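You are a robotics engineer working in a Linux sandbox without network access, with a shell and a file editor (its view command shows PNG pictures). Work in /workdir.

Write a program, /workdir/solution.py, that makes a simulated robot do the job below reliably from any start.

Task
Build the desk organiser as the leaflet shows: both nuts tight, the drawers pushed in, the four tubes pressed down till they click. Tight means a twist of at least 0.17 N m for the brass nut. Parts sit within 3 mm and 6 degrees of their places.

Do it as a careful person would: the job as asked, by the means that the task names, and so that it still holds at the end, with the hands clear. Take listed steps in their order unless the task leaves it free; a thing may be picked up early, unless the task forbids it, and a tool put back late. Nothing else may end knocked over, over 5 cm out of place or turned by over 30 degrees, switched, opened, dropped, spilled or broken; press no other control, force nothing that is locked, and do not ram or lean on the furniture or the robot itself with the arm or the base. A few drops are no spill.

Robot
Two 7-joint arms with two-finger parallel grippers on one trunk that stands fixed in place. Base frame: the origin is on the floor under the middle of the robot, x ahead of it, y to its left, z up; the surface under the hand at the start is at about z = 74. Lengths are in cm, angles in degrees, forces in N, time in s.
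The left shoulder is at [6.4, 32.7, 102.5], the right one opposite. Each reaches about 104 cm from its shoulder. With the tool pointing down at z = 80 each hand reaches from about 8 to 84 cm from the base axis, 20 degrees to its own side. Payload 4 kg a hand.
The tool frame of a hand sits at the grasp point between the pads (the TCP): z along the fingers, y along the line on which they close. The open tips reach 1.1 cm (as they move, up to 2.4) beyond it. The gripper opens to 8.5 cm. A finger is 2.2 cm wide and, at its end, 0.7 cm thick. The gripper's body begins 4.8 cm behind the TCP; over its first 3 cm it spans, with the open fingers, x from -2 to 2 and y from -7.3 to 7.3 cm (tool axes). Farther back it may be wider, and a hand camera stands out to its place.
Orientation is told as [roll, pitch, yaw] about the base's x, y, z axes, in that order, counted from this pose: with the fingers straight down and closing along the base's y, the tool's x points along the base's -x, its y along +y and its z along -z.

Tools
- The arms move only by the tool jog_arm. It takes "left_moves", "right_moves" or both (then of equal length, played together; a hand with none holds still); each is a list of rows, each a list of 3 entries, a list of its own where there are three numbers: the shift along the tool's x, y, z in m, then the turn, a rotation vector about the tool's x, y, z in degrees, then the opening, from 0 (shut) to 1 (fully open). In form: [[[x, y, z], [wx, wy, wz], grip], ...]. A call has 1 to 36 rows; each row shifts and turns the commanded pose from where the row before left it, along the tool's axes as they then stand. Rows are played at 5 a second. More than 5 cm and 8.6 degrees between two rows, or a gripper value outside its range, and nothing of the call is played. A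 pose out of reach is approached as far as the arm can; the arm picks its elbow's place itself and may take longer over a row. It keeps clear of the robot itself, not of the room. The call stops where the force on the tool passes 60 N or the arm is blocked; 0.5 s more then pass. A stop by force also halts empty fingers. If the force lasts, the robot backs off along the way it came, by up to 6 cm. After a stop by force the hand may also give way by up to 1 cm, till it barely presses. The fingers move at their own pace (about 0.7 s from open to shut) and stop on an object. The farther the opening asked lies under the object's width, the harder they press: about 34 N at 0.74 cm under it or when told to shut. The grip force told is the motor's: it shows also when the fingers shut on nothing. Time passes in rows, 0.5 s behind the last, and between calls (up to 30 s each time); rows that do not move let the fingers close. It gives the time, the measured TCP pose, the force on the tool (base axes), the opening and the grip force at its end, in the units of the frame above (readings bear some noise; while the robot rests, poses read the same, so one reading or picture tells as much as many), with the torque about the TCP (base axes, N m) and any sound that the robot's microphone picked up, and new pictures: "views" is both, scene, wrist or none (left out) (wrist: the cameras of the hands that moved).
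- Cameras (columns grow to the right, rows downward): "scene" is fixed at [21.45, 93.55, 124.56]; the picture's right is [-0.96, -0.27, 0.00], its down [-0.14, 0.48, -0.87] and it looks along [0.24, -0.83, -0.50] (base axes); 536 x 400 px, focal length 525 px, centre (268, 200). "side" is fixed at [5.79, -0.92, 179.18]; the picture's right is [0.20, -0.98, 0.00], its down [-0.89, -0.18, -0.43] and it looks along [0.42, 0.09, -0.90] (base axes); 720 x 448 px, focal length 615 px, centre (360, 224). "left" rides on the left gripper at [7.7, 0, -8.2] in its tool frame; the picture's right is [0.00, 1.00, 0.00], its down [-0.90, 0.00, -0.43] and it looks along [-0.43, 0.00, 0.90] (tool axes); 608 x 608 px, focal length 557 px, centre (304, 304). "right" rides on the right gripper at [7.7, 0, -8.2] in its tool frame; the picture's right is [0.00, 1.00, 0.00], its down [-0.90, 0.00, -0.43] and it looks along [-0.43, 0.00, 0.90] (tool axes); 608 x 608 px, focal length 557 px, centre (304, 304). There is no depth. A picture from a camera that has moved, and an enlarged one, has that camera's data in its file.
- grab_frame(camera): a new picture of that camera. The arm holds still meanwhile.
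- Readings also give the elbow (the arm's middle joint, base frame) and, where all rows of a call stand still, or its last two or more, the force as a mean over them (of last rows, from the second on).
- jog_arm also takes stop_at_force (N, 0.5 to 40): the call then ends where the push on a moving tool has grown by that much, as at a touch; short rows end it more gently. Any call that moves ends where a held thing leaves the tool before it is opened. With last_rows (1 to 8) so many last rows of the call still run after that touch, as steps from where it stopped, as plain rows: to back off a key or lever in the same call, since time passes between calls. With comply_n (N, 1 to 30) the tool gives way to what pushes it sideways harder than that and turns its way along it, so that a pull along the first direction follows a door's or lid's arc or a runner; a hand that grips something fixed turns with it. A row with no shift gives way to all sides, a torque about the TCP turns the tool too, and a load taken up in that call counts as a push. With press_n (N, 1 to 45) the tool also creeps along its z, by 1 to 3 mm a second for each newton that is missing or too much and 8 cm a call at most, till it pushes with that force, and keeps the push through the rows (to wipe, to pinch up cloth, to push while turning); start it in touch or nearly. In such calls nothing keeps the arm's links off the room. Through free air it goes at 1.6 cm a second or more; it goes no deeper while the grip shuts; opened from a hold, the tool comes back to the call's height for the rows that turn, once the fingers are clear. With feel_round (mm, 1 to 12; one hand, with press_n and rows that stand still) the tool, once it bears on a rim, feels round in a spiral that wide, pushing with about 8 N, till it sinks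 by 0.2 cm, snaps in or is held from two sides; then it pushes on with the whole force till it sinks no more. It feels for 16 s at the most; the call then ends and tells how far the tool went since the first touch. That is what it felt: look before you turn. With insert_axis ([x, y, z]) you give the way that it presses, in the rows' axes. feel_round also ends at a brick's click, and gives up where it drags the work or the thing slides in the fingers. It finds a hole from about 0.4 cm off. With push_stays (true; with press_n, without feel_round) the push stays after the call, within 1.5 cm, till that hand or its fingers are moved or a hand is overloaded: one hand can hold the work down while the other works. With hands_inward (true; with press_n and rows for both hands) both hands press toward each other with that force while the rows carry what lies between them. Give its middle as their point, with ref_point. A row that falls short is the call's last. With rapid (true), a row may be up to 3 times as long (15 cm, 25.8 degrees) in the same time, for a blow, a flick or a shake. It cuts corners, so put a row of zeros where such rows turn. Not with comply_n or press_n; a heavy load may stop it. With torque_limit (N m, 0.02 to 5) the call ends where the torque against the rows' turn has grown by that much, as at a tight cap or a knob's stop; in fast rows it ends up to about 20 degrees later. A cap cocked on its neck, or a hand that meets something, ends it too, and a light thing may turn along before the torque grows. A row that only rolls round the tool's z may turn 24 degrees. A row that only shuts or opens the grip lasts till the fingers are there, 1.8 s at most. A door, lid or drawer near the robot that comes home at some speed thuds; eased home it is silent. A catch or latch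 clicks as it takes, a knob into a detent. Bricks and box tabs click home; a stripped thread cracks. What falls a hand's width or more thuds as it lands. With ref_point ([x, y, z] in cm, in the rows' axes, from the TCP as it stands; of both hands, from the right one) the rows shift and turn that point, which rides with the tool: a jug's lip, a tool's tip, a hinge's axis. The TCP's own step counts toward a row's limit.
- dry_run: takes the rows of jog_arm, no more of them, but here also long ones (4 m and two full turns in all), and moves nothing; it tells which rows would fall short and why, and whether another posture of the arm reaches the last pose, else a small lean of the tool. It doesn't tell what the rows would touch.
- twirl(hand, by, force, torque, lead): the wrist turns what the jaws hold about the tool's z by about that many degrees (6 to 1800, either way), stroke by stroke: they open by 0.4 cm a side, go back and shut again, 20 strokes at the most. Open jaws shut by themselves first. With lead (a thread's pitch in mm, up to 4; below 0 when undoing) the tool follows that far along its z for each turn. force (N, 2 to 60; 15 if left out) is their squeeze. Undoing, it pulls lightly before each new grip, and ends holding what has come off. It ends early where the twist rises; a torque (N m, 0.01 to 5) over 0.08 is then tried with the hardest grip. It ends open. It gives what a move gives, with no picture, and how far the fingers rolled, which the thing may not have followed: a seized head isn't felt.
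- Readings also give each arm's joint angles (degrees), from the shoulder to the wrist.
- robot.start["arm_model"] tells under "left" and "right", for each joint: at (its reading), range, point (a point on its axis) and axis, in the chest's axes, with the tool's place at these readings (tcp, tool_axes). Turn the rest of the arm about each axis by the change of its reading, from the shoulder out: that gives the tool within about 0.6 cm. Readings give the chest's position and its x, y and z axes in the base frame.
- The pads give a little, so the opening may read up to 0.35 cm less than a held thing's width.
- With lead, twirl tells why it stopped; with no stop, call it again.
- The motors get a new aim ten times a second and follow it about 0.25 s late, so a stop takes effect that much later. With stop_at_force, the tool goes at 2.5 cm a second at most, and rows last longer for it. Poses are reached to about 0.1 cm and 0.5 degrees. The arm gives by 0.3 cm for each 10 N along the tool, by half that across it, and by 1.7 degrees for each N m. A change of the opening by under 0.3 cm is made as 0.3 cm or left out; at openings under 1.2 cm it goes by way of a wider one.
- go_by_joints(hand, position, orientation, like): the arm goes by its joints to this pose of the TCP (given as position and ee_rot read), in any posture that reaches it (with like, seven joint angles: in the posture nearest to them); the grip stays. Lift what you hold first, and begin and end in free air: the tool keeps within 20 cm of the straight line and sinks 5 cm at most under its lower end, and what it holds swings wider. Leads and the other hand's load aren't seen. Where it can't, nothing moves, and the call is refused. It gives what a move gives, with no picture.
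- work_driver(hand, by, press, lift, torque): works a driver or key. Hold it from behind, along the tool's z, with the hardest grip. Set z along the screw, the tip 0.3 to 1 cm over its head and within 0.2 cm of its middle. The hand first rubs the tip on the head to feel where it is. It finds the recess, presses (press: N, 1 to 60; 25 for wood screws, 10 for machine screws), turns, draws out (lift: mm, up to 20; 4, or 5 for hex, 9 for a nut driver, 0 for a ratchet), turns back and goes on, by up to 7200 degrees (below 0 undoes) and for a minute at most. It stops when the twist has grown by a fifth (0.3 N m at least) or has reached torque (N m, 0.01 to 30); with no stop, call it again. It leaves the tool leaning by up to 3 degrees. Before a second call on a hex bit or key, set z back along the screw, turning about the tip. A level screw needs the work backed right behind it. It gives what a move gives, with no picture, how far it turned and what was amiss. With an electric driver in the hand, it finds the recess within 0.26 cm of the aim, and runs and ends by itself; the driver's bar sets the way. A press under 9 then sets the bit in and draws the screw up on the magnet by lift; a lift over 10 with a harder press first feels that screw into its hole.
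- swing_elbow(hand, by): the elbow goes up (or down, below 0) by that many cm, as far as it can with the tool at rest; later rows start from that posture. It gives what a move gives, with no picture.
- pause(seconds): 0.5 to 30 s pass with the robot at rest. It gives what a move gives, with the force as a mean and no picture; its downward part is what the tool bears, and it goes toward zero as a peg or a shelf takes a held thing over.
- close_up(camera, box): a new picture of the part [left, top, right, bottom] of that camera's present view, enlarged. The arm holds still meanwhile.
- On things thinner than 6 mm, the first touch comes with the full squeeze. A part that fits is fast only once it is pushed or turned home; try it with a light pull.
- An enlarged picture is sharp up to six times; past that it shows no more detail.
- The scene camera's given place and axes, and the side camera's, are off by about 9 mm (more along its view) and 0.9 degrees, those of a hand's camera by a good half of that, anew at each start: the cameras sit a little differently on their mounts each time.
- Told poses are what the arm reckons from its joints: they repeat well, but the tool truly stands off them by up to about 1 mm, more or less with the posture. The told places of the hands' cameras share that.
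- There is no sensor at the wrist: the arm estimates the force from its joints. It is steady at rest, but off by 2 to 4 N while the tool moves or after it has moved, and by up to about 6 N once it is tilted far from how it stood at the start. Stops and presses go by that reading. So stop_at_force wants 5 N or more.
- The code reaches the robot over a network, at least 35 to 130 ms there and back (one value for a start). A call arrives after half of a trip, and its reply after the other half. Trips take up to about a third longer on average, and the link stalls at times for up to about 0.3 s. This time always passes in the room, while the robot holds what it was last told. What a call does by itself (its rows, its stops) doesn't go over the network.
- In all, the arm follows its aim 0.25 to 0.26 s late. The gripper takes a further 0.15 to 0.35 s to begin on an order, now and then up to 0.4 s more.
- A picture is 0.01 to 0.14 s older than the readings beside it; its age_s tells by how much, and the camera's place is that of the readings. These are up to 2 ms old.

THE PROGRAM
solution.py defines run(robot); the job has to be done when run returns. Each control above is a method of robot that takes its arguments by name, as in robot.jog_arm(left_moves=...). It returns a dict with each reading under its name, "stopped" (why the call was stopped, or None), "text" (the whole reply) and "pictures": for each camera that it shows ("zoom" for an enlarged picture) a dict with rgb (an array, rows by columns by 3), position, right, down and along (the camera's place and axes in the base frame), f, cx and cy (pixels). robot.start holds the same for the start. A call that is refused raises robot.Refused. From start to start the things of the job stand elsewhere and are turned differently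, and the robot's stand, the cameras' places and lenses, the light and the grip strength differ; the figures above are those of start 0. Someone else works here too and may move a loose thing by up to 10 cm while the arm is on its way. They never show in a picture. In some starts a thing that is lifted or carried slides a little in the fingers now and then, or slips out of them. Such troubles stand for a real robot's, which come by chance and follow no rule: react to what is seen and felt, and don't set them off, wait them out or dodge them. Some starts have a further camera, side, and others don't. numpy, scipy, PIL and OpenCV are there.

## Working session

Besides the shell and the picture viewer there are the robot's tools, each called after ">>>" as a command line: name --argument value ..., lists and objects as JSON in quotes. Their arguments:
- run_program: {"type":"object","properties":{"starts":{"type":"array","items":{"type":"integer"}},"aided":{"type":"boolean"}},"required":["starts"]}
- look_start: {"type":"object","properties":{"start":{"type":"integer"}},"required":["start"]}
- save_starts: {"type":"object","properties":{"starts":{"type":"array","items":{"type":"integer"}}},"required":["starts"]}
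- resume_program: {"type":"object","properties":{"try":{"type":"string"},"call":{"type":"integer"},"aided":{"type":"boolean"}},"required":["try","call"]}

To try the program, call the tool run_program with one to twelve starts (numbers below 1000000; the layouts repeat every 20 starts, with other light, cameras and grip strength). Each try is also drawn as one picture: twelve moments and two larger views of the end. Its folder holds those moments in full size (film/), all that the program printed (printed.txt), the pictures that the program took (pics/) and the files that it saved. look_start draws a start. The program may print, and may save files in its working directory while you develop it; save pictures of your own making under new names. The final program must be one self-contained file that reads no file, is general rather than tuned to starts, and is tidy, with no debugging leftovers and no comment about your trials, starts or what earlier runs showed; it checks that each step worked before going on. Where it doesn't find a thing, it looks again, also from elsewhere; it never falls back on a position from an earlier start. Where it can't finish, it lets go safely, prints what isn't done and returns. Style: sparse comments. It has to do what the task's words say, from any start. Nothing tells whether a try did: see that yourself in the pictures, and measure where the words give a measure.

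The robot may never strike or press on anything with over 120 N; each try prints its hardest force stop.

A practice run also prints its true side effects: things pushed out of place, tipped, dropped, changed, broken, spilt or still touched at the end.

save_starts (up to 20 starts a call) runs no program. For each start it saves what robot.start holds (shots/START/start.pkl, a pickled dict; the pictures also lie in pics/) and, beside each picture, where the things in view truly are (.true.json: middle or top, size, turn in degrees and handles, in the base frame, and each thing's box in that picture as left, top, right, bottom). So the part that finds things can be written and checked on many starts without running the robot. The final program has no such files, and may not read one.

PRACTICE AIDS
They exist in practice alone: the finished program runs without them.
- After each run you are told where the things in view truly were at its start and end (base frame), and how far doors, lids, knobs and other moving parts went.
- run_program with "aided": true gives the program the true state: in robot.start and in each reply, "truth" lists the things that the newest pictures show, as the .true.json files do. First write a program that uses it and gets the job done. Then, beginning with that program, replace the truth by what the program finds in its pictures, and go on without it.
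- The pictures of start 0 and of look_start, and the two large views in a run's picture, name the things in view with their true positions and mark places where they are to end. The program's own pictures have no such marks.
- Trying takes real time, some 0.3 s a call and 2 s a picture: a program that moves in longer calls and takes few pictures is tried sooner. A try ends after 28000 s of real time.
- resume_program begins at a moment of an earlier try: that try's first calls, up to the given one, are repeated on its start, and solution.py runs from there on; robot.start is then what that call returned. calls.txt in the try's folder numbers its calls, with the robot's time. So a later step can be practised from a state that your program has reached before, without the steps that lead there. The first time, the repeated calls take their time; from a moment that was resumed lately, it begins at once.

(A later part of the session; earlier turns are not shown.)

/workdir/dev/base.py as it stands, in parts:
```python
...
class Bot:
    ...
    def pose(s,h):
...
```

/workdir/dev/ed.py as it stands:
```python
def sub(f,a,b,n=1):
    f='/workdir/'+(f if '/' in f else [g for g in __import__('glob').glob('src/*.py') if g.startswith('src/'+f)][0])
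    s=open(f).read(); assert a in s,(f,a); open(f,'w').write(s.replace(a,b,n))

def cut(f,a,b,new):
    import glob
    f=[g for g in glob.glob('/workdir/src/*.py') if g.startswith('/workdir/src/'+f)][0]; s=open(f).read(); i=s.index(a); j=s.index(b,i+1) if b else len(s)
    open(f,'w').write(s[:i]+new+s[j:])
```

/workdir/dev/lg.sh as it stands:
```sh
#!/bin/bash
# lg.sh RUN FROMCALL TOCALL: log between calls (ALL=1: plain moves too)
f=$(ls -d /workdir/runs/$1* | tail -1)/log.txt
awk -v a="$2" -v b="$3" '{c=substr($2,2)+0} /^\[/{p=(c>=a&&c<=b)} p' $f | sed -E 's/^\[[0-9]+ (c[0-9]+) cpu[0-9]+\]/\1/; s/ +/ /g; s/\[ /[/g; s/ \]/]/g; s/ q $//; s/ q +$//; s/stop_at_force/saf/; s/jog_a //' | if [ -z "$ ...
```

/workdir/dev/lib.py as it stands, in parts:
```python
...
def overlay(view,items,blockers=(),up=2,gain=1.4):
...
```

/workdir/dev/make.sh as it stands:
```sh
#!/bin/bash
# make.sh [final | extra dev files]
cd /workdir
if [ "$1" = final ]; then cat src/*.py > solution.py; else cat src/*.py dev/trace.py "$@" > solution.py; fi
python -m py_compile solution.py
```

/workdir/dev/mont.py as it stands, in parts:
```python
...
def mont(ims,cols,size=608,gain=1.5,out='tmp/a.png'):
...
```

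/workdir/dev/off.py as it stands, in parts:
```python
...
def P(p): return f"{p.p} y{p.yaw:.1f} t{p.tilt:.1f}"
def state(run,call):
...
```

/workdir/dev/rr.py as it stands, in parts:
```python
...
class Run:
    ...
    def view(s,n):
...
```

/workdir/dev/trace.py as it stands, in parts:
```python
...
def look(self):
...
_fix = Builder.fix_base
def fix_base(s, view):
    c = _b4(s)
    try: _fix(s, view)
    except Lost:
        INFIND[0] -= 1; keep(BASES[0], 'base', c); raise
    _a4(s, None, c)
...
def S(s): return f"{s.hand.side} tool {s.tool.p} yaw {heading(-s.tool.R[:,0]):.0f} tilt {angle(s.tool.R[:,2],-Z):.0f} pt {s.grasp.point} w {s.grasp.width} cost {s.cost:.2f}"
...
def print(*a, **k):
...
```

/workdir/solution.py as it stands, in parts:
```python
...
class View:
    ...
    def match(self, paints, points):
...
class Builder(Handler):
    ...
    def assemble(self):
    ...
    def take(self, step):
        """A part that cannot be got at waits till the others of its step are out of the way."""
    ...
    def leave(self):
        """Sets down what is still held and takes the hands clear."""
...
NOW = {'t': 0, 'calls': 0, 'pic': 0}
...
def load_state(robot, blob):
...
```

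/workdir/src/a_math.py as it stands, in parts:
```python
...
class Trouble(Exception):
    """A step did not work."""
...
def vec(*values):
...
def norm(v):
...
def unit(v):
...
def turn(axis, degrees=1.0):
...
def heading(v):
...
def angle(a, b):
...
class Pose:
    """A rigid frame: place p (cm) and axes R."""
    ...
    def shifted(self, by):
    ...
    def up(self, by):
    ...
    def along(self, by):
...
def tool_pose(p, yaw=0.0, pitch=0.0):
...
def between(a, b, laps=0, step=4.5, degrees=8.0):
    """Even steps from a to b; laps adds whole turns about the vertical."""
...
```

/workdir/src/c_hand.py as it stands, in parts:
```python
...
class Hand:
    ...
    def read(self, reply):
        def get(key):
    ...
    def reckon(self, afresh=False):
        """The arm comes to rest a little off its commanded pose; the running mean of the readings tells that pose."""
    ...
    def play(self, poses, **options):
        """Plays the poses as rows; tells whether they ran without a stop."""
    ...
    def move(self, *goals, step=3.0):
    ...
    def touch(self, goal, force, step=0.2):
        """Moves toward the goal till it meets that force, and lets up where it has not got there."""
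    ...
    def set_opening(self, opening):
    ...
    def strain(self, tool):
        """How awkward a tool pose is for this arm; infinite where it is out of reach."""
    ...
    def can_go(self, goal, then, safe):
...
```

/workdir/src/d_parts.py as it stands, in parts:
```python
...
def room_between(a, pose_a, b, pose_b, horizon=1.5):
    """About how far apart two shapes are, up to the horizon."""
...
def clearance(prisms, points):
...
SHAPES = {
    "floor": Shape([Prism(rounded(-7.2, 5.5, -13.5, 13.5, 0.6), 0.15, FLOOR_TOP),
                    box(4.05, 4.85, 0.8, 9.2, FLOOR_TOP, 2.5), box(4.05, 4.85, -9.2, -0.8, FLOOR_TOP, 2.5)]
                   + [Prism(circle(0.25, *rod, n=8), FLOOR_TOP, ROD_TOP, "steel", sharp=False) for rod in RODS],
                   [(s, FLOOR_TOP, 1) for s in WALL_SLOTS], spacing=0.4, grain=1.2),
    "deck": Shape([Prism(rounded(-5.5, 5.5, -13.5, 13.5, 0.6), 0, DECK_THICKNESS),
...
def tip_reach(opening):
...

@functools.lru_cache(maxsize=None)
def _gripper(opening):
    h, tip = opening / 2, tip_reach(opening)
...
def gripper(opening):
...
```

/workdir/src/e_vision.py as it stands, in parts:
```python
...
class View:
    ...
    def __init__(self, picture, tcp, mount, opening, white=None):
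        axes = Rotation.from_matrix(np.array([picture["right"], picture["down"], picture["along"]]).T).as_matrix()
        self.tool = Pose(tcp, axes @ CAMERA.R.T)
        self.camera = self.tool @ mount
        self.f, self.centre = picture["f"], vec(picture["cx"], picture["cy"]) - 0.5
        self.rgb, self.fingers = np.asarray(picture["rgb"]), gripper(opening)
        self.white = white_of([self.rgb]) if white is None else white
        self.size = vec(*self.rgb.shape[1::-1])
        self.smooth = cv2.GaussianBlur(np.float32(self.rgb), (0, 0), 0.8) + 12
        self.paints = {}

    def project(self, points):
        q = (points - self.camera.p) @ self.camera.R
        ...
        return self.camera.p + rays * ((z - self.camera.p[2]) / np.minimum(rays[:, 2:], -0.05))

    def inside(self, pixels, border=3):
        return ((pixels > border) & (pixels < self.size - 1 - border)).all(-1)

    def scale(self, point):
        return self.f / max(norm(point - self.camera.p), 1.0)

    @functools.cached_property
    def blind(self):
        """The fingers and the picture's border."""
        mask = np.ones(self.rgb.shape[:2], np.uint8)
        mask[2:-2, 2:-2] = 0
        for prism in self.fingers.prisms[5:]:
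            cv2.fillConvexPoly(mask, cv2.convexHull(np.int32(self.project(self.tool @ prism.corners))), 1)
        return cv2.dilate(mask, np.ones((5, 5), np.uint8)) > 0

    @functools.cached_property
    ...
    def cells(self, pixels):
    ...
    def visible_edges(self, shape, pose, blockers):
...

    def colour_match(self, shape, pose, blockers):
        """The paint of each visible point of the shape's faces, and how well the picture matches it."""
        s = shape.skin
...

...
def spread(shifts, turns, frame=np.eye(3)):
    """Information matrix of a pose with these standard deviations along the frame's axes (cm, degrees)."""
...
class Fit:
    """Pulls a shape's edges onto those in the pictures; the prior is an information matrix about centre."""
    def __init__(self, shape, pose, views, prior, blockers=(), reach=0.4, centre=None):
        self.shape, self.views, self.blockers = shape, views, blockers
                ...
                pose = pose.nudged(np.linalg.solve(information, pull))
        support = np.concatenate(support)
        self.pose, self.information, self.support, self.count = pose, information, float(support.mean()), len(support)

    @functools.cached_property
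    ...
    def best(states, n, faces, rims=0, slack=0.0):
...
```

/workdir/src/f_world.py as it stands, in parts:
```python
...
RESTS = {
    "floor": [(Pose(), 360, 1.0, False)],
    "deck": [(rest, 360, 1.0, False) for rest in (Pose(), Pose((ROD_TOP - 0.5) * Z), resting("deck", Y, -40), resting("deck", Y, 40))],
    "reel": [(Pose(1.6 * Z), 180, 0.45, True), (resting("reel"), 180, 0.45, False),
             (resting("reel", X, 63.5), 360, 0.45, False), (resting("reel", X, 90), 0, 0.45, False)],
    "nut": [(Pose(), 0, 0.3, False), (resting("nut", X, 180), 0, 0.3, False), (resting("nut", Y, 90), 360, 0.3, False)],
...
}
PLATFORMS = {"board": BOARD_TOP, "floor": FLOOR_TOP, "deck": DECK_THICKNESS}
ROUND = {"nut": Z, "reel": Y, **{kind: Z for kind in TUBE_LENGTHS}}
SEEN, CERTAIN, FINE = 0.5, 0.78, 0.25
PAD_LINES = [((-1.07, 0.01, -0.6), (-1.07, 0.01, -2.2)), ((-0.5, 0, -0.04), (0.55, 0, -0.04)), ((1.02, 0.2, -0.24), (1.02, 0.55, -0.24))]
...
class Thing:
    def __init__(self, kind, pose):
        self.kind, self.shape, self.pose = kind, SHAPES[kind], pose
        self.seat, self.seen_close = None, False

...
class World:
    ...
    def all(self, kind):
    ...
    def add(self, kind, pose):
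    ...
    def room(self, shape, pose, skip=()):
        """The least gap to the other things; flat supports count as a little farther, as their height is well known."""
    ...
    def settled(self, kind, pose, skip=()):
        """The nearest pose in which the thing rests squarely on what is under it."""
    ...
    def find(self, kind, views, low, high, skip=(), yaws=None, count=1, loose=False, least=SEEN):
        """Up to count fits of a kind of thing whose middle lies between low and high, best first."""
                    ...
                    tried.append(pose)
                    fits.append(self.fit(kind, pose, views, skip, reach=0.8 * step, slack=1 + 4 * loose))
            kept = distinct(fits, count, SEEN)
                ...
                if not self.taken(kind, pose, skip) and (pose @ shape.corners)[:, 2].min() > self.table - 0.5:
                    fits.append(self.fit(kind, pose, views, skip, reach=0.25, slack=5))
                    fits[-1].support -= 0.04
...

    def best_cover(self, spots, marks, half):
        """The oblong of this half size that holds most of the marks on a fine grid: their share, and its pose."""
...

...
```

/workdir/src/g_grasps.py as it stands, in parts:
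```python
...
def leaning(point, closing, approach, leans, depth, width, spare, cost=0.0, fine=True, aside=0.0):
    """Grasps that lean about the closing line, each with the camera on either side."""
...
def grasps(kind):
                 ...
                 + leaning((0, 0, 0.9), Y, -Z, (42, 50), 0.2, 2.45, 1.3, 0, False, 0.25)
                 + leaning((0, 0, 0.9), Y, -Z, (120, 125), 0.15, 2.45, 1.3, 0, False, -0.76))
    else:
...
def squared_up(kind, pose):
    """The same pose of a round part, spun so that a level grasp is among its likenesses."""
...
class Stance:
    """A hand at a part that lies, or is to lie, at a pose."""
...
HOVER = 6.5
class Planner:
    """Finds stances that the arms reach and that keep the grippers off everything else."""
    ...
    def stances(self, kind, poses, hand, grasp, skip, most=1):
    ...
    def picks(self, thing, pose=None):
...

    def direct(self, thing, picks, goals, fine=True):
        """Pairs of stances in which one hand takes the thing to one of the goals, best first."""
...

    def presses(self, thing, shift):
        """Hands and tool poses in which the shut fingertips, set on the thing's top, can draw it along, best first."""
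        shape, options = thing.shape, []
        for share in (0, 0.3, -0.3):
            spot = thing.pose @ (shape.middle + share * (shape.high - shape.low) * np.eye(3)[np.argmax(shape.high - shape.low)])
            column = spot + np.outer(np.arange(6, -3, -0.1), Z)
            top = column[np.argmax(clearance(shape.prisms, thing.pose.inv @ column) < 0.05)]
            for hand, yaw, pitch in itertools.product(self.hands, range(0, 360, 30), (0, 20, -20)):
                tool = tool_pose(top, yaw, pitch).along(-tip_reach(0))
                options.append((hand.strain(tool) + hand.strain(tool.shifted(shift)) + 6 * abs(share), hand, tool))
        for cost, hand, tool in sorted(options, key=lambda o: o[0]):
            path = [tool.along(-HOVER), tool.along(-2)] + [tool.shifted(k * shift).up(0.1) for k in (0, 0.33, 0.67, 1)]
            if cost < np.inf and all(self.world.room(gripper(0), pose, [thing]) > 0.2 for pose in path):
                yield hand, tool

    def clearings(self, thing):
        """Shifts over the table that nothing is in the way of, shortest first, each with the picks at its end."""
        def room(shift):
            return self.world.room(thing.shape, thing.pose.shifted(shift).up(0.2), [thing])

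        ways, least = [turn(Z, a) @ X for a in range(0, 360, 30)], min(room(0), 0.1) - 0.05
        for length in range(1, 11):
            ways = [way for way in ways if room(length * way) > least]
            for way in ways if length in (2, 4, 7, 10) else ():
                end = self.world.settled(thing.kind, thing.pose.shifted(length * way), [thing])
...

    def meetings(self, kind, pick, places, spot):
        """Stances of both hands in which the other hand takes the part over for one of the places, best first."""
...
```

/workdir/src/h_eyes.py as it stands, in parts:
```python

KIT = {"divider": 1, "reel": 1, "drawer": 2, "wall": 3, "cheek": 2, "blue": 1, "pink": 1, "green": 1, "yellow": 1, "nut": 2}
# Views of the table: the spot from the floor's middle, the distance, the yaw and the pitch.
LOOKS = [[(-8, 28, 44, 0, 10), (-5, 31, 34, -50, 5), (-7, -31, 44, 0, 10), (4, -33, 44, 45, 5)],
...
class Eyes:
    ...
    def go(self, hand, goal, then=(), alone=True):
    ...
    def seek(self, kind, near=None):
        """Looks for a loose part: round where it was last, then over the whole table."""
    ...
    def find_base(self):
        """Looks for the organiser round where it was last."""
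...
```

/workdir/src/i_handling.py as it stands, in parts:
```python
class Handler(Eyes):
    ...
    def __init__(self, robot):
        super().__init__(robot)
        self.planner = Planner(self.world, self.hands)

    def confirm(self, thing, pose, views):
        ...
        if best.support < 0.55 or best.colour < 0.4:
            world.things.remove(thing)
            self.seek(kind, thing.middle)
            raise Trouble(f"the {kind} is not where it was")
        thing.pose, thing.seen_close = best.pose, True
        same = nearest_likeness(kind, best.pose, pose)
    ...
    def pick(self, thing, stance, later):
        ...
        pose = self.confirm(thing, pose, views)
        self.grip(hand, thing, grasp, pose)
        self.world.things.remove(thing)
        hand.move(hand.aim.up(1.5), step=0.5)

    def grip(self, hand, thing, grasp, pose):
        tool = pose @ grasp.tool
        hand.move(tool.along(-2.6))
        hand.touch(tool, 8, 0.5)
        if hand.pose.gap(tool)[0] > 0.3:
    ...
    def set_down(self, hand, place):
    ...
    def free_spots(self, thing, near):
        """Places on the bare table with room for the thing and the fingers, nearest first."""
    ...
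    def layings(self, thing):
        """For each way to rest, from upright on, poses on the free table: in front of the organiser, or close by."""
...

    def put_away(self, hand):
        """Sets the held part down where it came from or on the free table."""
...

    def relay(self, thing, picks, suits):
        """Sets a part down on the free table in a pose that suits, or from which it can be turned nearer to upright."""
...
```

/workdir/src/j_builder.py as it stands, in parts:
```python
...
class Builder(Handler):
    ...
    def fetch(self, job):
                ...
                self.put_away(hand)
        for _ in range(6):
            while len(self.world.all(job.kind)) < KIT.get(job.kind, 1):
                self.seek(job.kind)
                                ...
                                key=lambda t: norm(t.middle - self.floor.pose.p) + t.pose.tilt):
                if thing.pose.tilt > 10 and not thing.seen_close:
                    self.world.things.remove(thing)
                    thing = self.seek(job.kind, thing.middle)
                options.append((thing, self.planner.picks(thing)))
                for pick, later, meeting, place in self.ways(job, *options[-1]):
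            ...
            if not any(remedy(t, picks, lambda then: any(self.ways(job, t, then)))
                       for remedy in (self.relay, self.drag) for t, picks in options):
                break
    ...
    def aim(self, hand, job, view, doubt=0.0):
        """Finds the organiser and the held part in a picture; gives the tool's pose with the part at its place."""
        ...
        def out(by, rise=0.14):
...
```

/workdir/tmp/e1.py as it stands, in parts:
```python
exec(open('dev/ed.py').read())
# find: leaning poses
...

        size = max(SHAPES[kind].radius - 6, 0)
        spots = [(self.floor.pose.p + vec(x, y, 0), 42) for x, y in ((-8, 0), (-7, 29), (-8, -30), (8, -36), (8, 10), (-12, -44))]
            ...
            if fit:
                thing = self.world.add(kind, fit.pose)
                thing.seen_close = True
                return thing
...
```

```bash
cd /workdir && cp -r src /workdir/tmp/src_024 && python - <<'E'
exec(open('dev/ed.py').read())
sub('e','''        self.paints = {}

''','''        self.paints, self.tracings = {}, {}

''')
sub('e','''    def colour_match(self, shape, pose, blockers):''','''    def tracing(self, shape, pose):
        """A mask of the pixels along the edges of a shape."""
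        if pose not in self.tracings:
            e = self.visible_edges(shape, pose, [])
            ends = np.stack([self.project(pose @ (e[:, :3] + s * e[:, 3:6])) for s in (0.25, -0.25)], 1)
            width = max(round(0.3 * self.scale(pose @ shape.middle)), 3)
            self.tracings[pose] = cv2.polylines(np.zeros(self.blind.shape, np.uint8), np.int32(ends + 0.5), False, 1, width) > 0
        return self.tracings[pose]

    def colour_match(self, shape, pose, blockers):''')
sub('e','''        support = np.concatenate(support)
        self.pose, self.information, self.support, self.count = pose, information, float(support.mean()), len(support)
''','''        self.hits = [(view, view.cells(targets), hit) for (view, _, _, targets, *_), hit in zip(found, support[1:])]
        support = np.concatenate(support)
        self.pose, self.information, self.support, self.count = pose, information, float(support.mean()), len(support)

    def discount(self):
        """Takes no support from edges that the other things explain."""
        own = [hit[~np.any([view.tracing(*b[:2])[cells] for b in self.blockers] + [0 * hit], axis=0)] for view, cells, hit in self.hits]
        own = np.concatenate([np.zeros(3 + self.count // 40), *own])
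        self.support = min(self.support, float(own.mean()) + 0.03)
        return self
''')
E
cat > dev/fp.py <<'E'
# false/true positive benchmark on seek-like view groups
exec(open('dev/off.py').read())
import os
def groups(R):
    V=R.t['views']; seen=set()
    for f in R.t['fits']:
        if f['tag']=='find' and len(f['views'])>=2 and tuple(f['views']) not in seen:
            seen.add(tuple(f['views'])); yield f
for run in sys.argv[1:]:
    R=Run(run)
    for f in groups(R):
        vs=[R.view(n) for n in f['views']]; tr=R.t['views'][f['views'][-1]]['truth'] 
        k=f['kind']; pose=Pose(*f['pose'])
        bl=[(SHAPES.get(kk) or gripper(kk),Pose(p,r),m) for kk,p,r,m in f['blockers']]
        ft=Fit(SHAPES[k],pose,vs,spread((.1,.1,.1),(1,1,1)),bl,0.15); q=ft.quality; ft.discount()
        print(run[-4:],k,len(vs),np.round(pose.p),round(pose.tilt),f'{q:.2f}>{ft.quality:.2f}',end=' | ')
    print()
E
time python dev/fp.py 024_start1002 024_start1009 024_start1012 024_start1037 023_start1000 023_start1001 023_start1003 | sed 's/\[ */[/g; s/\. */ /g; s/0 \([0-9][0-9]\)/.\1/g'
```

```text
1002 divider 4 [67 22 75 ] 0 .93>.93 | 1002 wall 2 [71 1.77 ] 104 .85>.85 | 1002 wall 3 [71 1.77 ] 104 .92>.92 | 1002 divider 4 [67 22 75 ] 0 .95>.95 | 1002 divider 7 [67 22 75 ] 0 .92>.92 | 1002 wall 2 [71 1.77 ] 104 .95>.95 | 1002 wall 3 [71 1.77 ] 104 .92>.92 | 
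1009 divider 4 [48 22 75 ] 0 .67>.67 | 1009 divider 7 [48 22 75 ] 0 .72>.72 | 1009 wall 2 [31 -2 75 ] 5 .58>.44 | 1009 wall 3 [31 2 75 ] 97 .54>.33 | 1009 divider 4 [47 22 75 ] 0 .93>.93 | 1009 deck 2 [47 1 73 ] 1 .69>.41 | 1009 deck 3 [47 1 74 ] 2 .77>.07 | 1009 divider 4 [48 22 75 ] 0 .66>.66 | 1009 divider 7 [48 22 75 ] 0 .74>.74 | 
1012 divider 4 [64 33 75 ] 0 .95>.95 | 1012 wall 2 [63 34 76 ] 90 .85>.85 | 1012 wall 3 [63 38 76 ] 90 .90>.89 | 1012 wall 2 [52 26 75 ] 88 .87>.87 | 1012 wall 3 [52 26 75 ] 88 .89>.89 | 1012 nut 2 [63 2.82 ] 177 .87>.85 | 1012 nut 2 [53 25 74 ] 2 .82>.82 | 1012 nut 3 [53 25 74 ] 0 .90>.90 | 1012 green 2 [75 -31 75 ] 90 .63>.63 | 1012 green 3 [75 -31 75 ] 91 .66>.66 | 1012 green 2 [75 -31 75 ] 84 .57>.57 | 1012 green 3 [74 -31 75 ] 90 .68>.68 | 1012 yellow 2 [63 -35 75 ] 92 .80>.80 | 1012 yellow 3 [63 -35 75 ] 90 .82>.82 | 1012 blue 2 [64 14 81 ] 0 .91>.90 | 1012 cheek 2 [53 47 76 ] 25 .94>.94 | 1012 divider 2 [64 33 75 ] 18 .91>.90 | 1012 reel 4 [52 34 77 ] 0 .74>.74 | 
1037 divider 4 [52 17 75 ] 0 .95>.95 | 1037 wall 2 [48 26 76 ] 90 .82>.82 | 1037 wall 3 [48 26 76 ] 91 .89>.89 | 1037 nut 2 [48 14 75 ] 4 .61>.61 | 1037 nut 3 [48 14 75 ] 1 .83>.83 | 1037 nut 2 [43 39 76 ] 172 .84>.84 | 1037 nut 3 [44 39 75 ] 179 .93>.93 | 1037 drawer 2 [36 -27 75 ] 0 .93>.93 | 1037 drawer 3 [36 -27 75 ] 0 .88>.88 | 1037 yellow 2 [57 -5.75 ] 90 .87>.87 | 1037 pink 2 [56 -35 77 ] 91 .89>.89 | 1037 cheek 2 [47 9 75 ] 89 .71>.62 | 1037 cheek 3 [53 8 81 ] 102 .58>.51 | 1037 cheek 2 [51 -3 80 ] 18 .66>.50 | 1037 cheek 3 [54 -4 80 ] 5 .63>.41 | 1037 reel 4 [4.20 77 ] 0 .77>.77 | 1037 cheek 2 [47 -4 79 ] 55 .75>.38 | 1037 cheek 3 [51 -4 81 ] 4 .63>.39 | Traceback (most recent call last):
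  File "/workdir/dev/fp.py", line 12, in <module>
    vs=[R.view(n) for n in f['views']]; tr=R.t['views'][f['views'][-1]]['truth']
                                           ~~~~~~~~~~~~~~~~~~~~~~~~~~~~^^^^^^^^^
KeyError: 'truth'

real	0m16.159s
user	0m15.381s
sys	0m0.453s
```

```bash
cd /workdir && python - <<'E'
exec(open('dev/ed.py').read())
cut('e','    def discount(self):','    @functools.cached_property\n    def matches','''    def discount(self):
        """Takes no support from edges that other things explain."""
        near = [(shape, pose) for shape, pose, _ in self.blockers
                if norm(pose @ shape.middle - self.pose.p) < shape.radius + self.shape.radius + 8]
        own = [hit[~np.any([0 * hit] + [view.tracing(*other)[cells] for other in near], axis=0)] for view, cells, hit in self.hits]
        self.support = min(self.support, float(np.concatenate([np.zeros(1 + self.count // 40), *own]).mean()) + 0.03)
        return self

''')
sub('f','''reach=0.8 * step, slack=1 + 4 * loose))''','''reach=0.8 * step, slack=1 + 4 * loose).discount())''')
sub('f','''reach=0.25, slack=5))''','''reach=0.25, slack=5).discount())''')
sub('f','''self.seat, self.seen_close = None, False''','''self.seat, self.sure = None, True''')
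sub('f','SEEN, CERTAIN, FINE = 0.5, 0.78, 0.25','SEEN, SURE, CERTAIN, FINE = 0.5, 0.66, 0.78, 0.25')
sub('h','''                    world.add(kind, fit.pose)
                    worst''','''                    world.add(kind, fit.pose).sure = fit.quality > SURE and fit.pose.tilt < 10
                    worst''')
cut('h','''        size = max(SHAPES[kind].radius - 6, 0)''','''    def fix_base''','''        size, fits = max(SHAPES[kind].radius - 6, 0), []
        spots = [(self.floor.pose.p + vec(x, y, 0), 42) for x, y in ((-8, 0), (-7, 29), (-8, -30), (8, -36), (8, 10), (-12, -44))]
        for spot, distance in spots if near is None else [(near, 33 + size), *spots]:
            spot = vec(*spot[:2], self.world.table + 2)
            fit = look(spot, distance, ((10, 15), (-50, 15)), distance / 2, 0.38)
            middle = fit and fit.pose @ fit.shape.middle
            if fit and (distance > 35 or fit.quality < 0.85 or norm((middle - spot)[:2]) > 7):
                fit = look(middle, 30 + size, ((0, 15), (-55, 0), (55, 0)), 4, SEEN)
            fits += [fit] if fit else []
            if fit and fit.quality > SURE:
                break
        if not fits:
            raise Trouble(f"no loose {kind} is to be seen")
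        return self.world.add(kind, max(fits, key=lambda f: f.quality).pose)

    def look_again(self, thing, shift=0.0):
        self.world.things.remove(thing)
        return self.seek(thing.kind, thing.middle + shift)

''')
sub('i','''            world.things.remove(thing)
            self.seek(kind, thing.middle)
''','''            self.look_again(thing)
''')
sub('i','thing.pose, thing.seen_close = best.pose, True','thing.pose = best.pose')
sub('i','''        self.grip(hand, thing, grasp, pose)
        self.world.things.remove(thing)
''','''        try:
            self.grip(hand, thing, grasp, pose)
        except Trouble:
            thing.sure = False
            hand.shunned.append(pose @ grasp.tool)
            raise
        self.world.things.remove(thing)
''')
cut('i','    def put_away(self, hand):','    def relay(','''    def put_away(self, hand, back=True):
        """Sets the held part down where it came from or on the free table."""
        thing, pose = hand.load, hand.aim @ hand.held
        low = min((pose @ thing.shape.corners)[:, 2].min(), (hand.aim @ gripper(0).corners)[:, 2].min() - 0.8) - self.world.table
        as_held = [Pose((*spot, pose.p[2] - low), pose.R).shifted(-pose.R @ thing.shape.middle * (1, 1, 0))
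                   for spot in self.free_spots(thing, self.spare)[:3]]
        for goals in [[thing.pose] * back, *self.layings(thing), as_held]:
            for place in self.planner.stances(thing.kind, goals, hand, hand.grasp, [], 3):
                if place.reachable:
                    thing.sure = False
                    return self.set_down(hand, place)
        raise Trouble(f"there is no place to set the {thing.kind} down")

    def lift_out(self, thing, *_):
        """Takes a part out of a tight spot by any hold, and sets it down in the open."""
        for pick in itertools.islice(self.planner.last_resorts(thing), 12):
            later = [pick.tool, pick.tool.up(HOVER)]
            if pick.hand.can_go(pick.hover, later, 92):
                self.pick(thing, pick, later)
                self.put_away(pick.hand, back=False)
                return True
        return False

    def drag(self, thing, picks, suits):
        """Draws a part that the fingers cannot get round into the open, with the shut fingertips on its top."""
        def cost(option):
            climb, shift, end = option
            then = self.planner.picks(thing, end)
            tried = sum(norm(place - thing.middle) < 2.5 and angle(way, shift) < 40 for place, way in self.dragged)
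            return climb + tried + (len(then) < len(picks) + 3) + 0.3 * (not suits(then))

        if thing.kind == "reel" or (RESTS[thing.kind][0][3] and abs(thing.pose.R[2, 2]) > 0.97):
            return False
        for _, shift, _ in sorted(self.planner.clearings(thing, self.floor.pose.p)[:24], key=cost):
            for hand, tool in itertools.islice(self.planner.presses(thing, shift), 4):
                later = [tool, tool.shifted(shift), tool.shifted(shift).along(-HOVER)]
                if hand.can_go(tool.along(-HOVER), later, 92):
                    self.dragged.append((thing.middle, shift))
                    hand.set_opening(0)
                    self.go(hand, tool.along(-HOVER), later)
                    hand.move(tool.along(-1))
                    hand.touch(tool.along(1), 5)
                    hand.play(between(hand.aim, hand.aim.shifted(shift), step=0.4), press_n=7, stop_at_force=18)
                    hand.reckon(afresh=True)
                    hand.move(hand.aim.along(-HOVER))
                    self.find_base()
                    self.look_again(thing, shift / 2)
                    return True
        return False

''')
sub('i','''        self.planner = Planner(self.world, self.hands)
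''','''        self.planner, self.dragged = Planner(self.world, self.hands), []
''')
cut('g','    def clearings(self, thing):','    def meetings(','''    def clearings(self, thing, centre):
        """Shifts over the table near its centre: how much the thing has to climb on each, and its pose at the end."""
        def rise(shift):
            return next((up for up in np.arange(-1.5, 2, 0.25)
                         if self.world.room(thing.shape, thing.pose.shifted(shift).up(up), [thing]) > 0), 2)

        options = []
        for way in (turn(Z, a) @ X for a in range(0, 360, 30)):
            climbs = np.cumsum(np.maximum(np.diff([rise(k * way) for k in range(11)]), 0))
            for length in (2, 4, 7, 10):
                end = self.world.settled(thing.kind, thing.pose.shifted(length * way), [thing])
                if norm((end.p - centre)[:2]) < max(norm((thing.pose.p - centre)[:2]), 25):
                    blocked = self.world.room(thing.shape, end.up(0.2), [thing]) < 0
                    options.append((climbs[length - 1] + length / 25 + 0.3 * blocked, length * way, end))
        return sorted(options, key=lambda o: o[0])

''')
sub('g','''    def direct(self, thing''','''    def last_resorts(self, thing):
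        """Stances with the fingers at any lean about their closing line, best first."""
        pose, options = squared_up(thing.kind, thing.pose), []
        for (point, closing, width), like in itertools.product(pinches(thing.kind), likenesses(thing.kind)):
            at = pose @ like
            down = np.cross(closing, np.cross(closing, at.R[2]))
            for depth, aside in itertools.product((0.55, 0.25, 0.05), (0, 0.8, -0.8)) if norm(down) > 0.5 else ():
                for grasp in leaning(point, np.array(closing), unit(down), range(-60, 61, 15), depth, width, 0.8, 0, False, aside):
                    options += [(hand.strain(at @ grasp.tool) + 0.3 / depth + 2 * abs(aside), hand, grasp, at) for hand in self.hands]
        for cost, hand, grasp, at in sorted(options, key=lambda o: o[0])[:4000]:
            if cost < np.inf and room_between(gripper(grasp.opening), grasp.tool, thing.shape, Pose()) > 0.1:
                stance = Stance(hand, grasp, at, cost)
                if hand.strain(stance.hover) < np.inf and self.room(stance, [thing]) > 0.1:
                    yield stance

    def direct(self, thing''')
sub('g','''@functools.lru_cache(maxsize=None)
def likenesses''','''def pinches(kind):
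    """The lines along which the fingers can close on a part: point, direction and width."""
    more = {"wall": [((4.4, 0, 2.1), Z, 4.2), ((4.3, 0, 3.5), Y, 0.6), ((0, 0, 3.5), Y, 0.6)],
            "cheek": [((0, 0, 1.8), Z, 5.2), ((1.4, 0, 0.7), Y, 0.6)],
            "divider": [((4, 0, z), Y, 0.6) for z in (0.8, 3, 5.4)] + [((x, 0, z), Y, 0.6) for x in (0, 2.8) for z in (0.8, 6.7)],
            "deck": [((x, y, 0.45), Z, 0.9) for x in (-4.6, 4.6) for y in (-5, 0, 5)] + [((0, 0, 7), Y, 0.6)],
            "nut": [((0, 0, 0.7), Z, 1.4)], "reel": [((0, 0, 0), Y, 3.9)]}.get(kind, [])
    lines = [(g.point, g.tool.R[:, 1], g.width) for g in grasps(kind)] + more
    return sorted({(tuple(point), tuple(abs(closing).round()), width) for point, closing, width in lines})


@functools.lru_cache(maxsize=None)
def likenesses''')
sub('j','''                if thing.pose.tilt > 10 and not thing.seen_close:
                    self.world.things.remove(thing)
                    thing = self.seek(job.kind, thing.middle)
''','''                thing = thing if thing.sure else self.look_again(thing)
''')
sub('j','''for remedy in (self.relay, self.drag) for''','''for remedy in remedies for''')
sub('j','''        for _ in range(6):
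            while len(''','''        # Where the fingers have failed at a part several times, it is drawn to another place first.
        misses = sum(len(hand.shunned) for hand in self.hands)
        remedies = (self.drag, self.relay, self.lift_out) if misses % 3 == 2 else (self.relay, self.lift_out, self.drag)
        for _ in range(6):
            while len(''')
E
cat > tmp/t.py <<'E'
exec(open('dev/off.py').read())
for run,call,k in (('024_start1002',103,'wall'),('024_start1006',352,'nut'),('024_start1012',851,'cheek'),('022_start132',377,'wall')):
    B=state(run,call)
    for th in B.world.all(k):
        if not th.seat and (th.pose.tilt>10 or k=='cheek'):
            t=time.time(); r=list(itertools.islice(B.planner.last_resorts(th),3)); print(k,P(th.pose),f'{time.time()-t:.0f}s')
            for s in r[:2]: print('   ',S(s),round(B.planner.room(s,[th]),2))
            t=time.time(); c=B.planner.clearings(th,B.floor.pose.p); print('    ',f'{time.time()-t:.0f}s',[(round(float(a),2),np.round(s[:2]).tolist(),len(B.planner.picks(th,e)),len(list(B.planner.presses(th,s)))) for a,s,e in c[:8]])
E
python tmp/t.py
```

```text
wall [71.24  9.82 76.85] y39.7 t103.9 1s
    right tool [68.64  4.61 79.36] yaw 27 tilt 33 pt [4.4 0.  2.1] w 4.2 cost 2.54 0.3
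    right tool [68.64  4.61 79.36] yaw 27 tilt 33 pt [4.4 0.  2.1] w 4.2 cost 2.54 0.3
     2s [(0.38, [2.0, 0.0], 0, 44), (0.38, [2.0, 1.0], 0, 44), (0.38, [1.0, 2.0], 0, 59), (0.38, [0.0, 2.0], 4, 65), (0.38, [-0.0, -2.0], 4, 66), (0.38, [1.0, -2.0], 3, 52), (0.38, [2.0, -1.0], 0, 48), (0.46, [2.0, 3.0], 0, 51)]
nut [53.18  5.71 75.17] y177.8 t90.8 27s
     2s [(0.08, [2.0, 0.0], 0, 28), (0.08, [-2.0, 0.0], 0, 18), (0.16, [4.0, 0.0], 0, 26), (0.16, [-4.0, 0.0], 0, 12), (0.28, [7.0, 0.0], 0, 24), (0.4, [10.0, 0.0], 0, 18), (1.13, [2.0, -1.0], 0, 12), (1.15, [-10.0, 0.0], 0, 22)]
cheek [52.22 47.86 75.27] y1.9 t0.1 5s
     1s [(0.38, [2.0, 0.0], 0, 0), (0.38, [-2.0, -1.0], 8, 0), (0.38, [-1.0, -2.0], 4, 0), (0.38, [-0.0, -2.0], 8, 0), (0.38, [1.0, -2.0], 0, 0), (0.38, [2.0, -1.0], 0, 0), (0.46, [4.0, 0.0], 22, 0), (0.46, [-3.0, -2.0], 44, 0)]
cheek [53.   46.91 76.15] y2.0 t25.0 4s
     1s [(0.08, [-1.0, -2.0], 22, 0), (0.08, [-0.0, -2.0], 20, 0), (0.08, [1.0, -2.0], 28, 0), (0.08, [2.0, -1.0], 10, 0), (0.16, [-3.0, -2.0], 36, 0), (0.16, [-2.0, -3.0], 64, 0), (0.16, [-0.0, -4.0], 62, 0), (0.16, [2.0, -3.0], 64, 0)]
wall [46.19 -1.97 75.12] y130.7 t88.5 3s
    right tool [48.86 -1.9  76.28] yaw -50 tilt 15 pt [-2.8  0.   2.1] w 5.8 cost 2.57 0.13
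    right tool [48.86 -1.9  76.28] yaw -50 tilt 15 pt [-2.8  0.   2.1] w 5.8 cost 2.57 0.13
     3s [(0.08, [2.0, 1.0], 100, 200), (0.08, [1.0, 2.0], 108, 200), (0.08, [0.0, 2.0], 112, 200), (0.08, [-1.0, 2.0], 120, 200), (0.08, [-2.0, 1.0], 120, 200), (0.16, [0.0, 4.0], 104, 184), (0.16, [-2.0, 3.0], 112, 194), (0.16, [-3.0, 2.0], 124, 200)]
wall [64.54 23.44 75.21] y-177.9 t98.4 8s
     3s [(0.38, [1.0, 2.0], 0, 0), (0.38, [0.0, 2.0], 0, 0), (0.38, [-1.0, 2.0], 0, 0), (0.38, [-2.0, 1.0], 0, 7), (0.38, [-2.0, 0.0], 0, 9), (0.38, [-1.0, -2.0], 8, 0), (0.38, [-0.0, -2.0], 16, 0), (0.46, [2.0, 3.0], 4, 0)]
```

```bash
cd /workdir && cat > tmp/t.py <<'E'
exec(open('dev/off.py').read())
R=Run('024_start1012')
for n in (150,151,152,153,154):
    v=R.t['views'][n]; print(n,v['call'],[(t['name'],t.get('middle') or t.get('top')) for t in (v['truth'] or []) if 'cheek' in t['name']])
print(R.t['views'][154]['truth'][0])
B=state('024_start1012',851)
ch=B.world.all('cheek'); print([t.middle for t in ch])
ims=[]
for n in (153,154):
    v=R.view(n); im=overlay(v,[(t.shape,t.pose) for t in ch],up=3,gain=1); u=(v.project(ch[1].middle)*3).astype(int); ims.append((n,im[max(u[1]-230,0):u[1]+230,u[0]-230:u[0]+230]))
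mont(ims,2,500,1.3)
E
python tmp/t.py; dev/lg.sh 024_start1012 829 851 | cut -c1-170
```

```text
150 829 [('forked cheek', None), ('forked cheek', None)]
151 833 [('forked cheek', None), ('forked cheek', None)]
152 835 [('forked cheek', None), ('forked cheek', None)]
153 848 [('forked cheek', None), ('forked cheek', None)]
154 851 [('forked cheek', None), ('forked cheek', None)]
{'name': 'organiser floor', 'centre': [60.7, 11.2, 77.6], 'size': [27.0, 12.7, 7.3], 'yaw': -90.0, 'tilt': 0, 'foot_top_z': [74.0, 81.3]}
[array([52.21, 47.86, 77.07]), array([52.97, 47.67, 77.78])]
c829 FIT 176 base organiser [150] [61.54 11.19 73.98] y0.6 t0.0 q0.88 s0.89 c0.91 n314 d[-0.05 0.07 -0.01 -0.01 -0. 0.23]
c829 FIT 177 fit pink [150] [64.16 18.92 80.4] y0.6 t0.1 q0.97 s0.99 c0.94 n175 d[-0.01 -0. 0.02 -0.11 -0.02 -0.]
c829 off pink tube [-0.01 -0. 0.02] [-0.11 -0.02 -0.]
c829 === JOB inner cheek
c829 PICK cheek left tool [52.37 43.35 80.77] yaw 2 tilt 0 pt [0. 0. 3.4] w 0.6 cost 3.00
c833 FIT 178 refit cheek [151] [52.32 43.36 75.28] y2.3 t0.0 q0.95 s0.97 c0.94 n180 d[-0.05 0. 0. -0.02 0.11 0.04]
c835 FIT 179 refit cheek [151, 152] [52.33 43.35 75.28] y2.1 t0.0 q0.96 s0.98 c0.96 n353 d[0. -0. 0. 0.01 -0.01 -0.17]
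c837 ! l 6 {'saf': 8} [52.33 43.36 80.74] [-0.1 -0.1 2.2] F [1.2 0.3 0.9] w 1.64 0.1
c839 PLACE left tool [61.57 8.4 85.87] yaw 1 tilt 0 pt [0. 0. 3.4] w 0.6 cost 5.90
c841 ! l 14 [52.97 41.07 97.62] [0. -0.2 2.2] F [0.8 0.3 0.1] w 0.0 20.6 q [27 36 62 87 148 -76 36] ['stopped in row 5 (left hand): the held thing left the tool; the comm
c841 HARNESS drop cheek 10 of 18 [52.97 41.07 97.62]
c842 PRINT inner cheek: the cheek slipped out of the fingers
c843 ! pause l 0 {'seconds': 0.5} [52.97 41.07 97.62] [-0.1 -0.1 2.2] F [0.6 0.3 0.3] w 0.0 20.7 q [27 36 62 87 148 -76 36] 
c844 ! pause r 0 {'seconds': 0.5} [25.99 -55.95 106.05] [0. 0.1 65.6] F [-2. -1. -0.6] w 8.53 0.0 q [-106 48 -117 103 -137 -100 54] 
c851 FIT 180 find cheek [153, 154] [53. 46.91 76.15] y2.0 t25.0 q0.90 s0.91 c0.98 n489 
c851 DRAG cheek [52.22 47.86 75.27] y1.9 t0.1 0
c851 DRAG cheek [53. 46.91 76.15] y2.0 t25.0 0
c851 PRINT inner cheek: no way to hold the inner cheek was found
c851 === JOB outer cheek
c851 DRAG cheek [52.22 47.86 75.27] y1.9 t0.1 0
c851 DRAG cheek [53. 46.91 76.15] y2.0 t25.0 0
c851 PRINT outer cheek: no way to hold the outer cheek was found
c851 === JOB divider
c851 PICK divider left tool [64.26 32.81 82.42] yaw 2 tilt 0 pt [0. 0. 5.4] w 0.6 cost 0.00
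```

View /workdir/tmp/a.png

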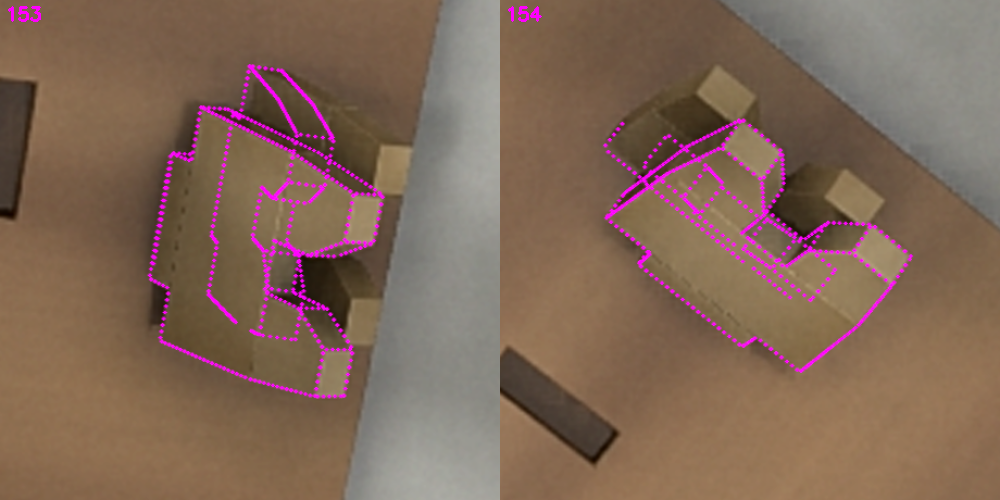

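```bash
cd /workdir && python - <<'E'
exec(open('dev/ed.py').read())
cut('g','    def presses(self, thing, shift):','    def clearings(','''    def presses(self, thing, shift):
        """Ways for the shut fingertips to take the thing along, best first: hand, tool pose, and whether on its top."""
        shape, way, across, tips = thing.shape, unit(shift), unit(np.cross(Z, shift)), []
        hull = thing.pose @ shape.hull - thing.middle
        for share in (0, 0.3, -0.3):
            spot = thing.pose @ (shape.middle + share * (shape.high - shape.low) * np.eye(3)[np.argmax(shape.high - shape.low)])
            column = spot + np.outer(np.arange(6, -3, -0.1), Z)
            top = column[np.argmax(clearance(shape.prisms, thing.pose.inv @ column) < 0.05)]
            tips.append((top, True, 6 * abs(share) + 5 * (thing.kind in ROUND or np.ptp(hull[:, 2]) > 2.5)))
        for aside, share in itertools.product((0, 0.6, -0.6), (0.25, 0.55)):
            z = hull[:, 2].min() + min(share * np.ptp(hull[:, 2]), 1.5)
            back = (hull @ way)[(abs(hull @ across - aside) < 1.3) & (hull[:, 2] > z)].min(initial=0)
            tips.append((thing.middle + (back - 1.5) * way + aside * across + z * Z, False, 1 + 2 * abs(aside) + share))
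        options = []
        for (tip, on_top, cost), hand, yaw, pitch in itertools.product(tips, self.hands, range(0, 360, 30), (0, 15, -15)):
            tool = tool_pose(tip, heading(way) + yaw, pitch).along(-tip_reach(0))
            options.append((hand.strain(tool) + hand.strain(tool.shifted(shift)) + cost, hand, tool, on_top))
        for cost, hand, tool, on_top in sorted(options, key=lambda o: o[0]):
            path = [tool.along(-HOVER), tool.along(-2)] + [tool.shifted(k * shift).up(0.1 * on_top) for k in np.linspace(0, 1, 5)]
            if (cost < np.inf and all(self.world.room(gripper(0), pose, [thing]) > 0.18 for pose in path)
                    and (on_top or room_between(gripper(0), tool, shape, thing.pose) > 0.15)):
                yield hand, tool, on_top

''')
sub('g','for length in (2, 4, 7, 10):','for length in (3, 5, 7, 10):')
sub('g','''                 + leaning((0, 0, 0.9), Y, -Z, (120, 125)''','''                 + leaning((0, 0, 0.9), Y, -Z, (90,), 0.4, 2.45, 0.9, 2, False)
                 + leaning((0, 0, 0.9), Y, -Z, (120, 125)''')
sub('i','for hand, tool in itertools.islice(self.planner.presses','for hand, tool, on_top in itertools.islice(self.planner.presses')
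sub('i','''                    hand.touch(tool.along(1), 5)
                    hand.play(between(hand.aim, hand.aim.shifted(shift), step=0.4), press_n=7, stop_at_force=18)
''','''                    hand.touch(tool.along(1.0 * on_top), 5)
                    limits = {"press_n": 7, "stop_at_force": 18} if on_top else {"stop_at_force": 7}
                    hand.play(between(hand.aim, hand.aim.shifted(shift), step=0.4), **limits)
''')
sub('i','''"""Draws a part that the fingers cannot get round into the open, with the shut fingertips on its top."""''','''"""Slides a part that the fingers cannot get round into the open."""''')
sub('h','''        return self.world.add(kind, max(fits, key=lambda f: f.quality).pose)
''','''        fit = max(fits, key=lambda f: f.quality)
        thing = self.world.add(kind, fit.pose)
        self.world.update_near(thing, fit.views)
        return thing
''')
sub('f','''    def best_cover(''','''    def update_near(self, thing, views):
        """Finds the loose parts round a thing anew, as it may have knocked them."""
        for other in [t for t in self.things if t.kind in KIT and not t.seat and t is not thing]:
            if room_between(thing.shape, thing.pose, other.shape, other.pose, 2.5) < 2.5:
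                fits, spot = [self.fit(other.kind, other.pose, views, [other], slack=3)], other.middle[:2]
                if fits[0].support < 0.75:
                    fits += self.find(other.kind, views, spot - 4, spot + 4, [other], loose=True, least=0.45)
                best = max(fits, key=lambda f: f.support)
                if best.support > 0.55 and best.count > 30:
                    other.pose = best.pose
                other.sure &= best.support > 0.75

    def best_cover(''')
sub('h','''KIT = {"divider": 1, "reel": 1, "drawer": 2, "wall": 3, "cheek": 2, "blue": 1, "pink": 1, "green": 1, "yellow": 1, "nut": 2}
''','')
sub('f','''PLATFORMS = {''','''KIT = {"divider": 1, "reel": 1, "drawer": 2, "wall": 3, "cheek": 2, "blue": 1, "pink": 1, "green": 1, "yellow": 1, "nut": 2}
PLATFORMS = {''')
E
cat > tmp/t.py <<'E'
exec(open('dev/off.py').read())
B=state('024_start1012',851); R=Run('024_start1012'); ch=B.world.all('cheek'); vs=[R.view(153),R.view(154)]
t=time.time(); B.world.update_near(ch[1],vs); print([P(c.pose) for c in ch],ch[0].sure,time.time()-t)
for th in ch:
    r=list(itertools.islice(B.planner.last_resorts(th),1)); print(len(B.planner.picks(th)),[S(s) for s in r])
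for run,call,k in (('024_start1006',352,'nut'),('022_start132',377,'wall'),(None,0,'cheek')):
    b=state(run,call) if run else B
    for th in b.world.all(k):
        if not th.seat and th.pose.tilt>10 and th.middle[1]>3:
            t=time.time(); c=b.planner.clearings(th,b.floor.pose.p); out=[]
            for a,s,e in c[:24]:
                pr=next(b.planner.presses(th,s),None)
                if pr: out.append((round(float(a),2),np.round(s[:2]).tolist(),len(b.planner.picks(th,e)),pr[2]))
            print(k,f'{time.time()-t:.0f}s',out[:12])
E
python tmp/t.py
```

```text
['[52.27 48.24 75.42] y1.9 t12.2', '[53.   46.91 76.15] y2.0 t25.0'] True 2.0442183017730713
0 ['left tool [52.13 50.16 77.95] yaw -89 tilt 30 pt [0.  0.  1.3] w 4.2 cost 4.25']
4 ['left tool [53.   46.66 78.95] yaw -88 tilt 0 pt [0.  0.  1.3] w 4.2 cost 2.58']
nut 117s [(0.12, [3.0, 0.0], 0, True), (0.12, [-3.0, 0.0], 0, False), (0.2, [5.0, 0.0], 0, True), (0.28, [7.0, 0.0], 0, True), (0.4, [10.0, 0.0], 4, True), (1.15, [-10.0, 0.0], 0, True), (1.25, [-5.0, 0.0], 0, True), (1.33, [-7.0, 0.0], 0, True), (1.62, [3.0, 1.0], 12, True), (1.62, [-3.0, 1.0], 12, True)]
wall 45s [(0.42, [-3.0, 1.0], 0, True), (1.17, [3.0, 0.0], 0, True), (1.17, [3.0, 1.0], 0, True), (1.17, [-3.0, 0.0], 0, True), (1.17, [2.0, -3.0], 21, True), (1.17, [3.0, -2.0], 0, True), (1.25, [-5.0, 0.0], 0, True), (1.33, [-7.0, 0.0], 0, True)]
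cheek 31s []
cheek 29s [(0.12, [-3.0, -2.0], 60, True), (0.12, [-2.0, -3.0], 64, True), (0.12, [-0.0, -3.0], 64, True), (0.12, [2.0, -3.0], 64, True), (0.12, [3.0, -2.0], 64, True), (0.2, [5.0, 0.0], 58, True), (0.2, [-4.0, -3.0], 62, True), (0.2, [-3.0, -4.0], 64, True), (0.2, [-0.0, -5.0], 62, True), (0.2, [3.0, -4.0], 64, True), (0.2, [4.0, -3.0], 64, True), (0.28, [7.0, 0.0], 60, True)]
```

```bash
cd /workdir && python - <<'E'
exec(open('dev/ed.py').read())
sub('g','''path = [tool.along(-HOVER), tool.along(-2)] + [tool.shifted(k * shift).up(0.1 * on_top) for k in np.linspace(0, 1, 5)]''','''path = [tool.shifted(k * shift).up(0.1 * on_top) for k in (0, 1, 0.5, 0.25, 0.75)] + [tool.along(-2), tool.along(-HOVER)]''')
E
cat > dev/multi.py <<'E'
# multi.py RUN:STATECALL[:ATCALL] ...: solution.py that resumes any of these and does the current step only (ALL=1: the rest)
import sys,glob,base64,re,subprocess,os
out='BLOBS = [\n'
for a in sys.argv[1:]:
    run,call,*at=a.split(':'); at=at[0] if at else call; d=sorted(glob.glob(f'/workdir/runs/{run}*'))[0]
    ts=[int(m[1]) for l in open(d+'/log.txt') if (m:=re.match(r'\[(\d+) c(\d+) ',l)) and int(m[2])<=int(at)]
    out+=f"({ts[-1]},{at},'{base64.b64encode(open(f'{d}/state_{call}.pkl','rb').read()).decode()}'),\n"
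out+=''']
def DEV(robot):
    _, NOW['calls'], blob = min(BLOBS, key=lambda b: abs(b[0] - robot.start['t']))
    b = load_state(robot, blob)
    for h in b.hands: h.aim, h.opening = h.pose, h.width
    for t in b.world.things: t.sure = bool(t.seat) or t.pose.tilt < 10
    try: %s
    except Trouble as e: print(e)
    b.leave(); print('Not done: ' + ', '.join(j.name for j in b.jobs if not j.done))
''' % ('b.assemble()' if os.environ.get('ALL') else 'b.take(next(s for s in b.steps if not all(j.done for j in s)))')
open('/workdir/tmp/_res.py','w').write(out); subprocess.run(['/workdir/dev/make.sh','tmp/_res.py']+os.environ.get('X','').split())
E
python dev/multi.py 024_start1002:103 024_start1006:352 022_start132:377 024_start1009:193:208 024_start1012:851; cut -c1-20 tmp/_res.py | head -7; grep -c . runs/024_start1009/calls.txt; sed -n 206,209p runs/024_start1009/calls.txt | cut -c1-150
```

```text
BLOBS = [
(231,103,'gASVhxYAAA
(871,352,'gASVChkAAA
(966,377,'gASVCRcAAA
(474,208,'gASVDRgAAA
(1940,851,'gASVrhwAA
]
266
206 472.6 s jog_arm
207 473.9 s jog_arm
208 475.1 s pause
209 476.2 s pause
```

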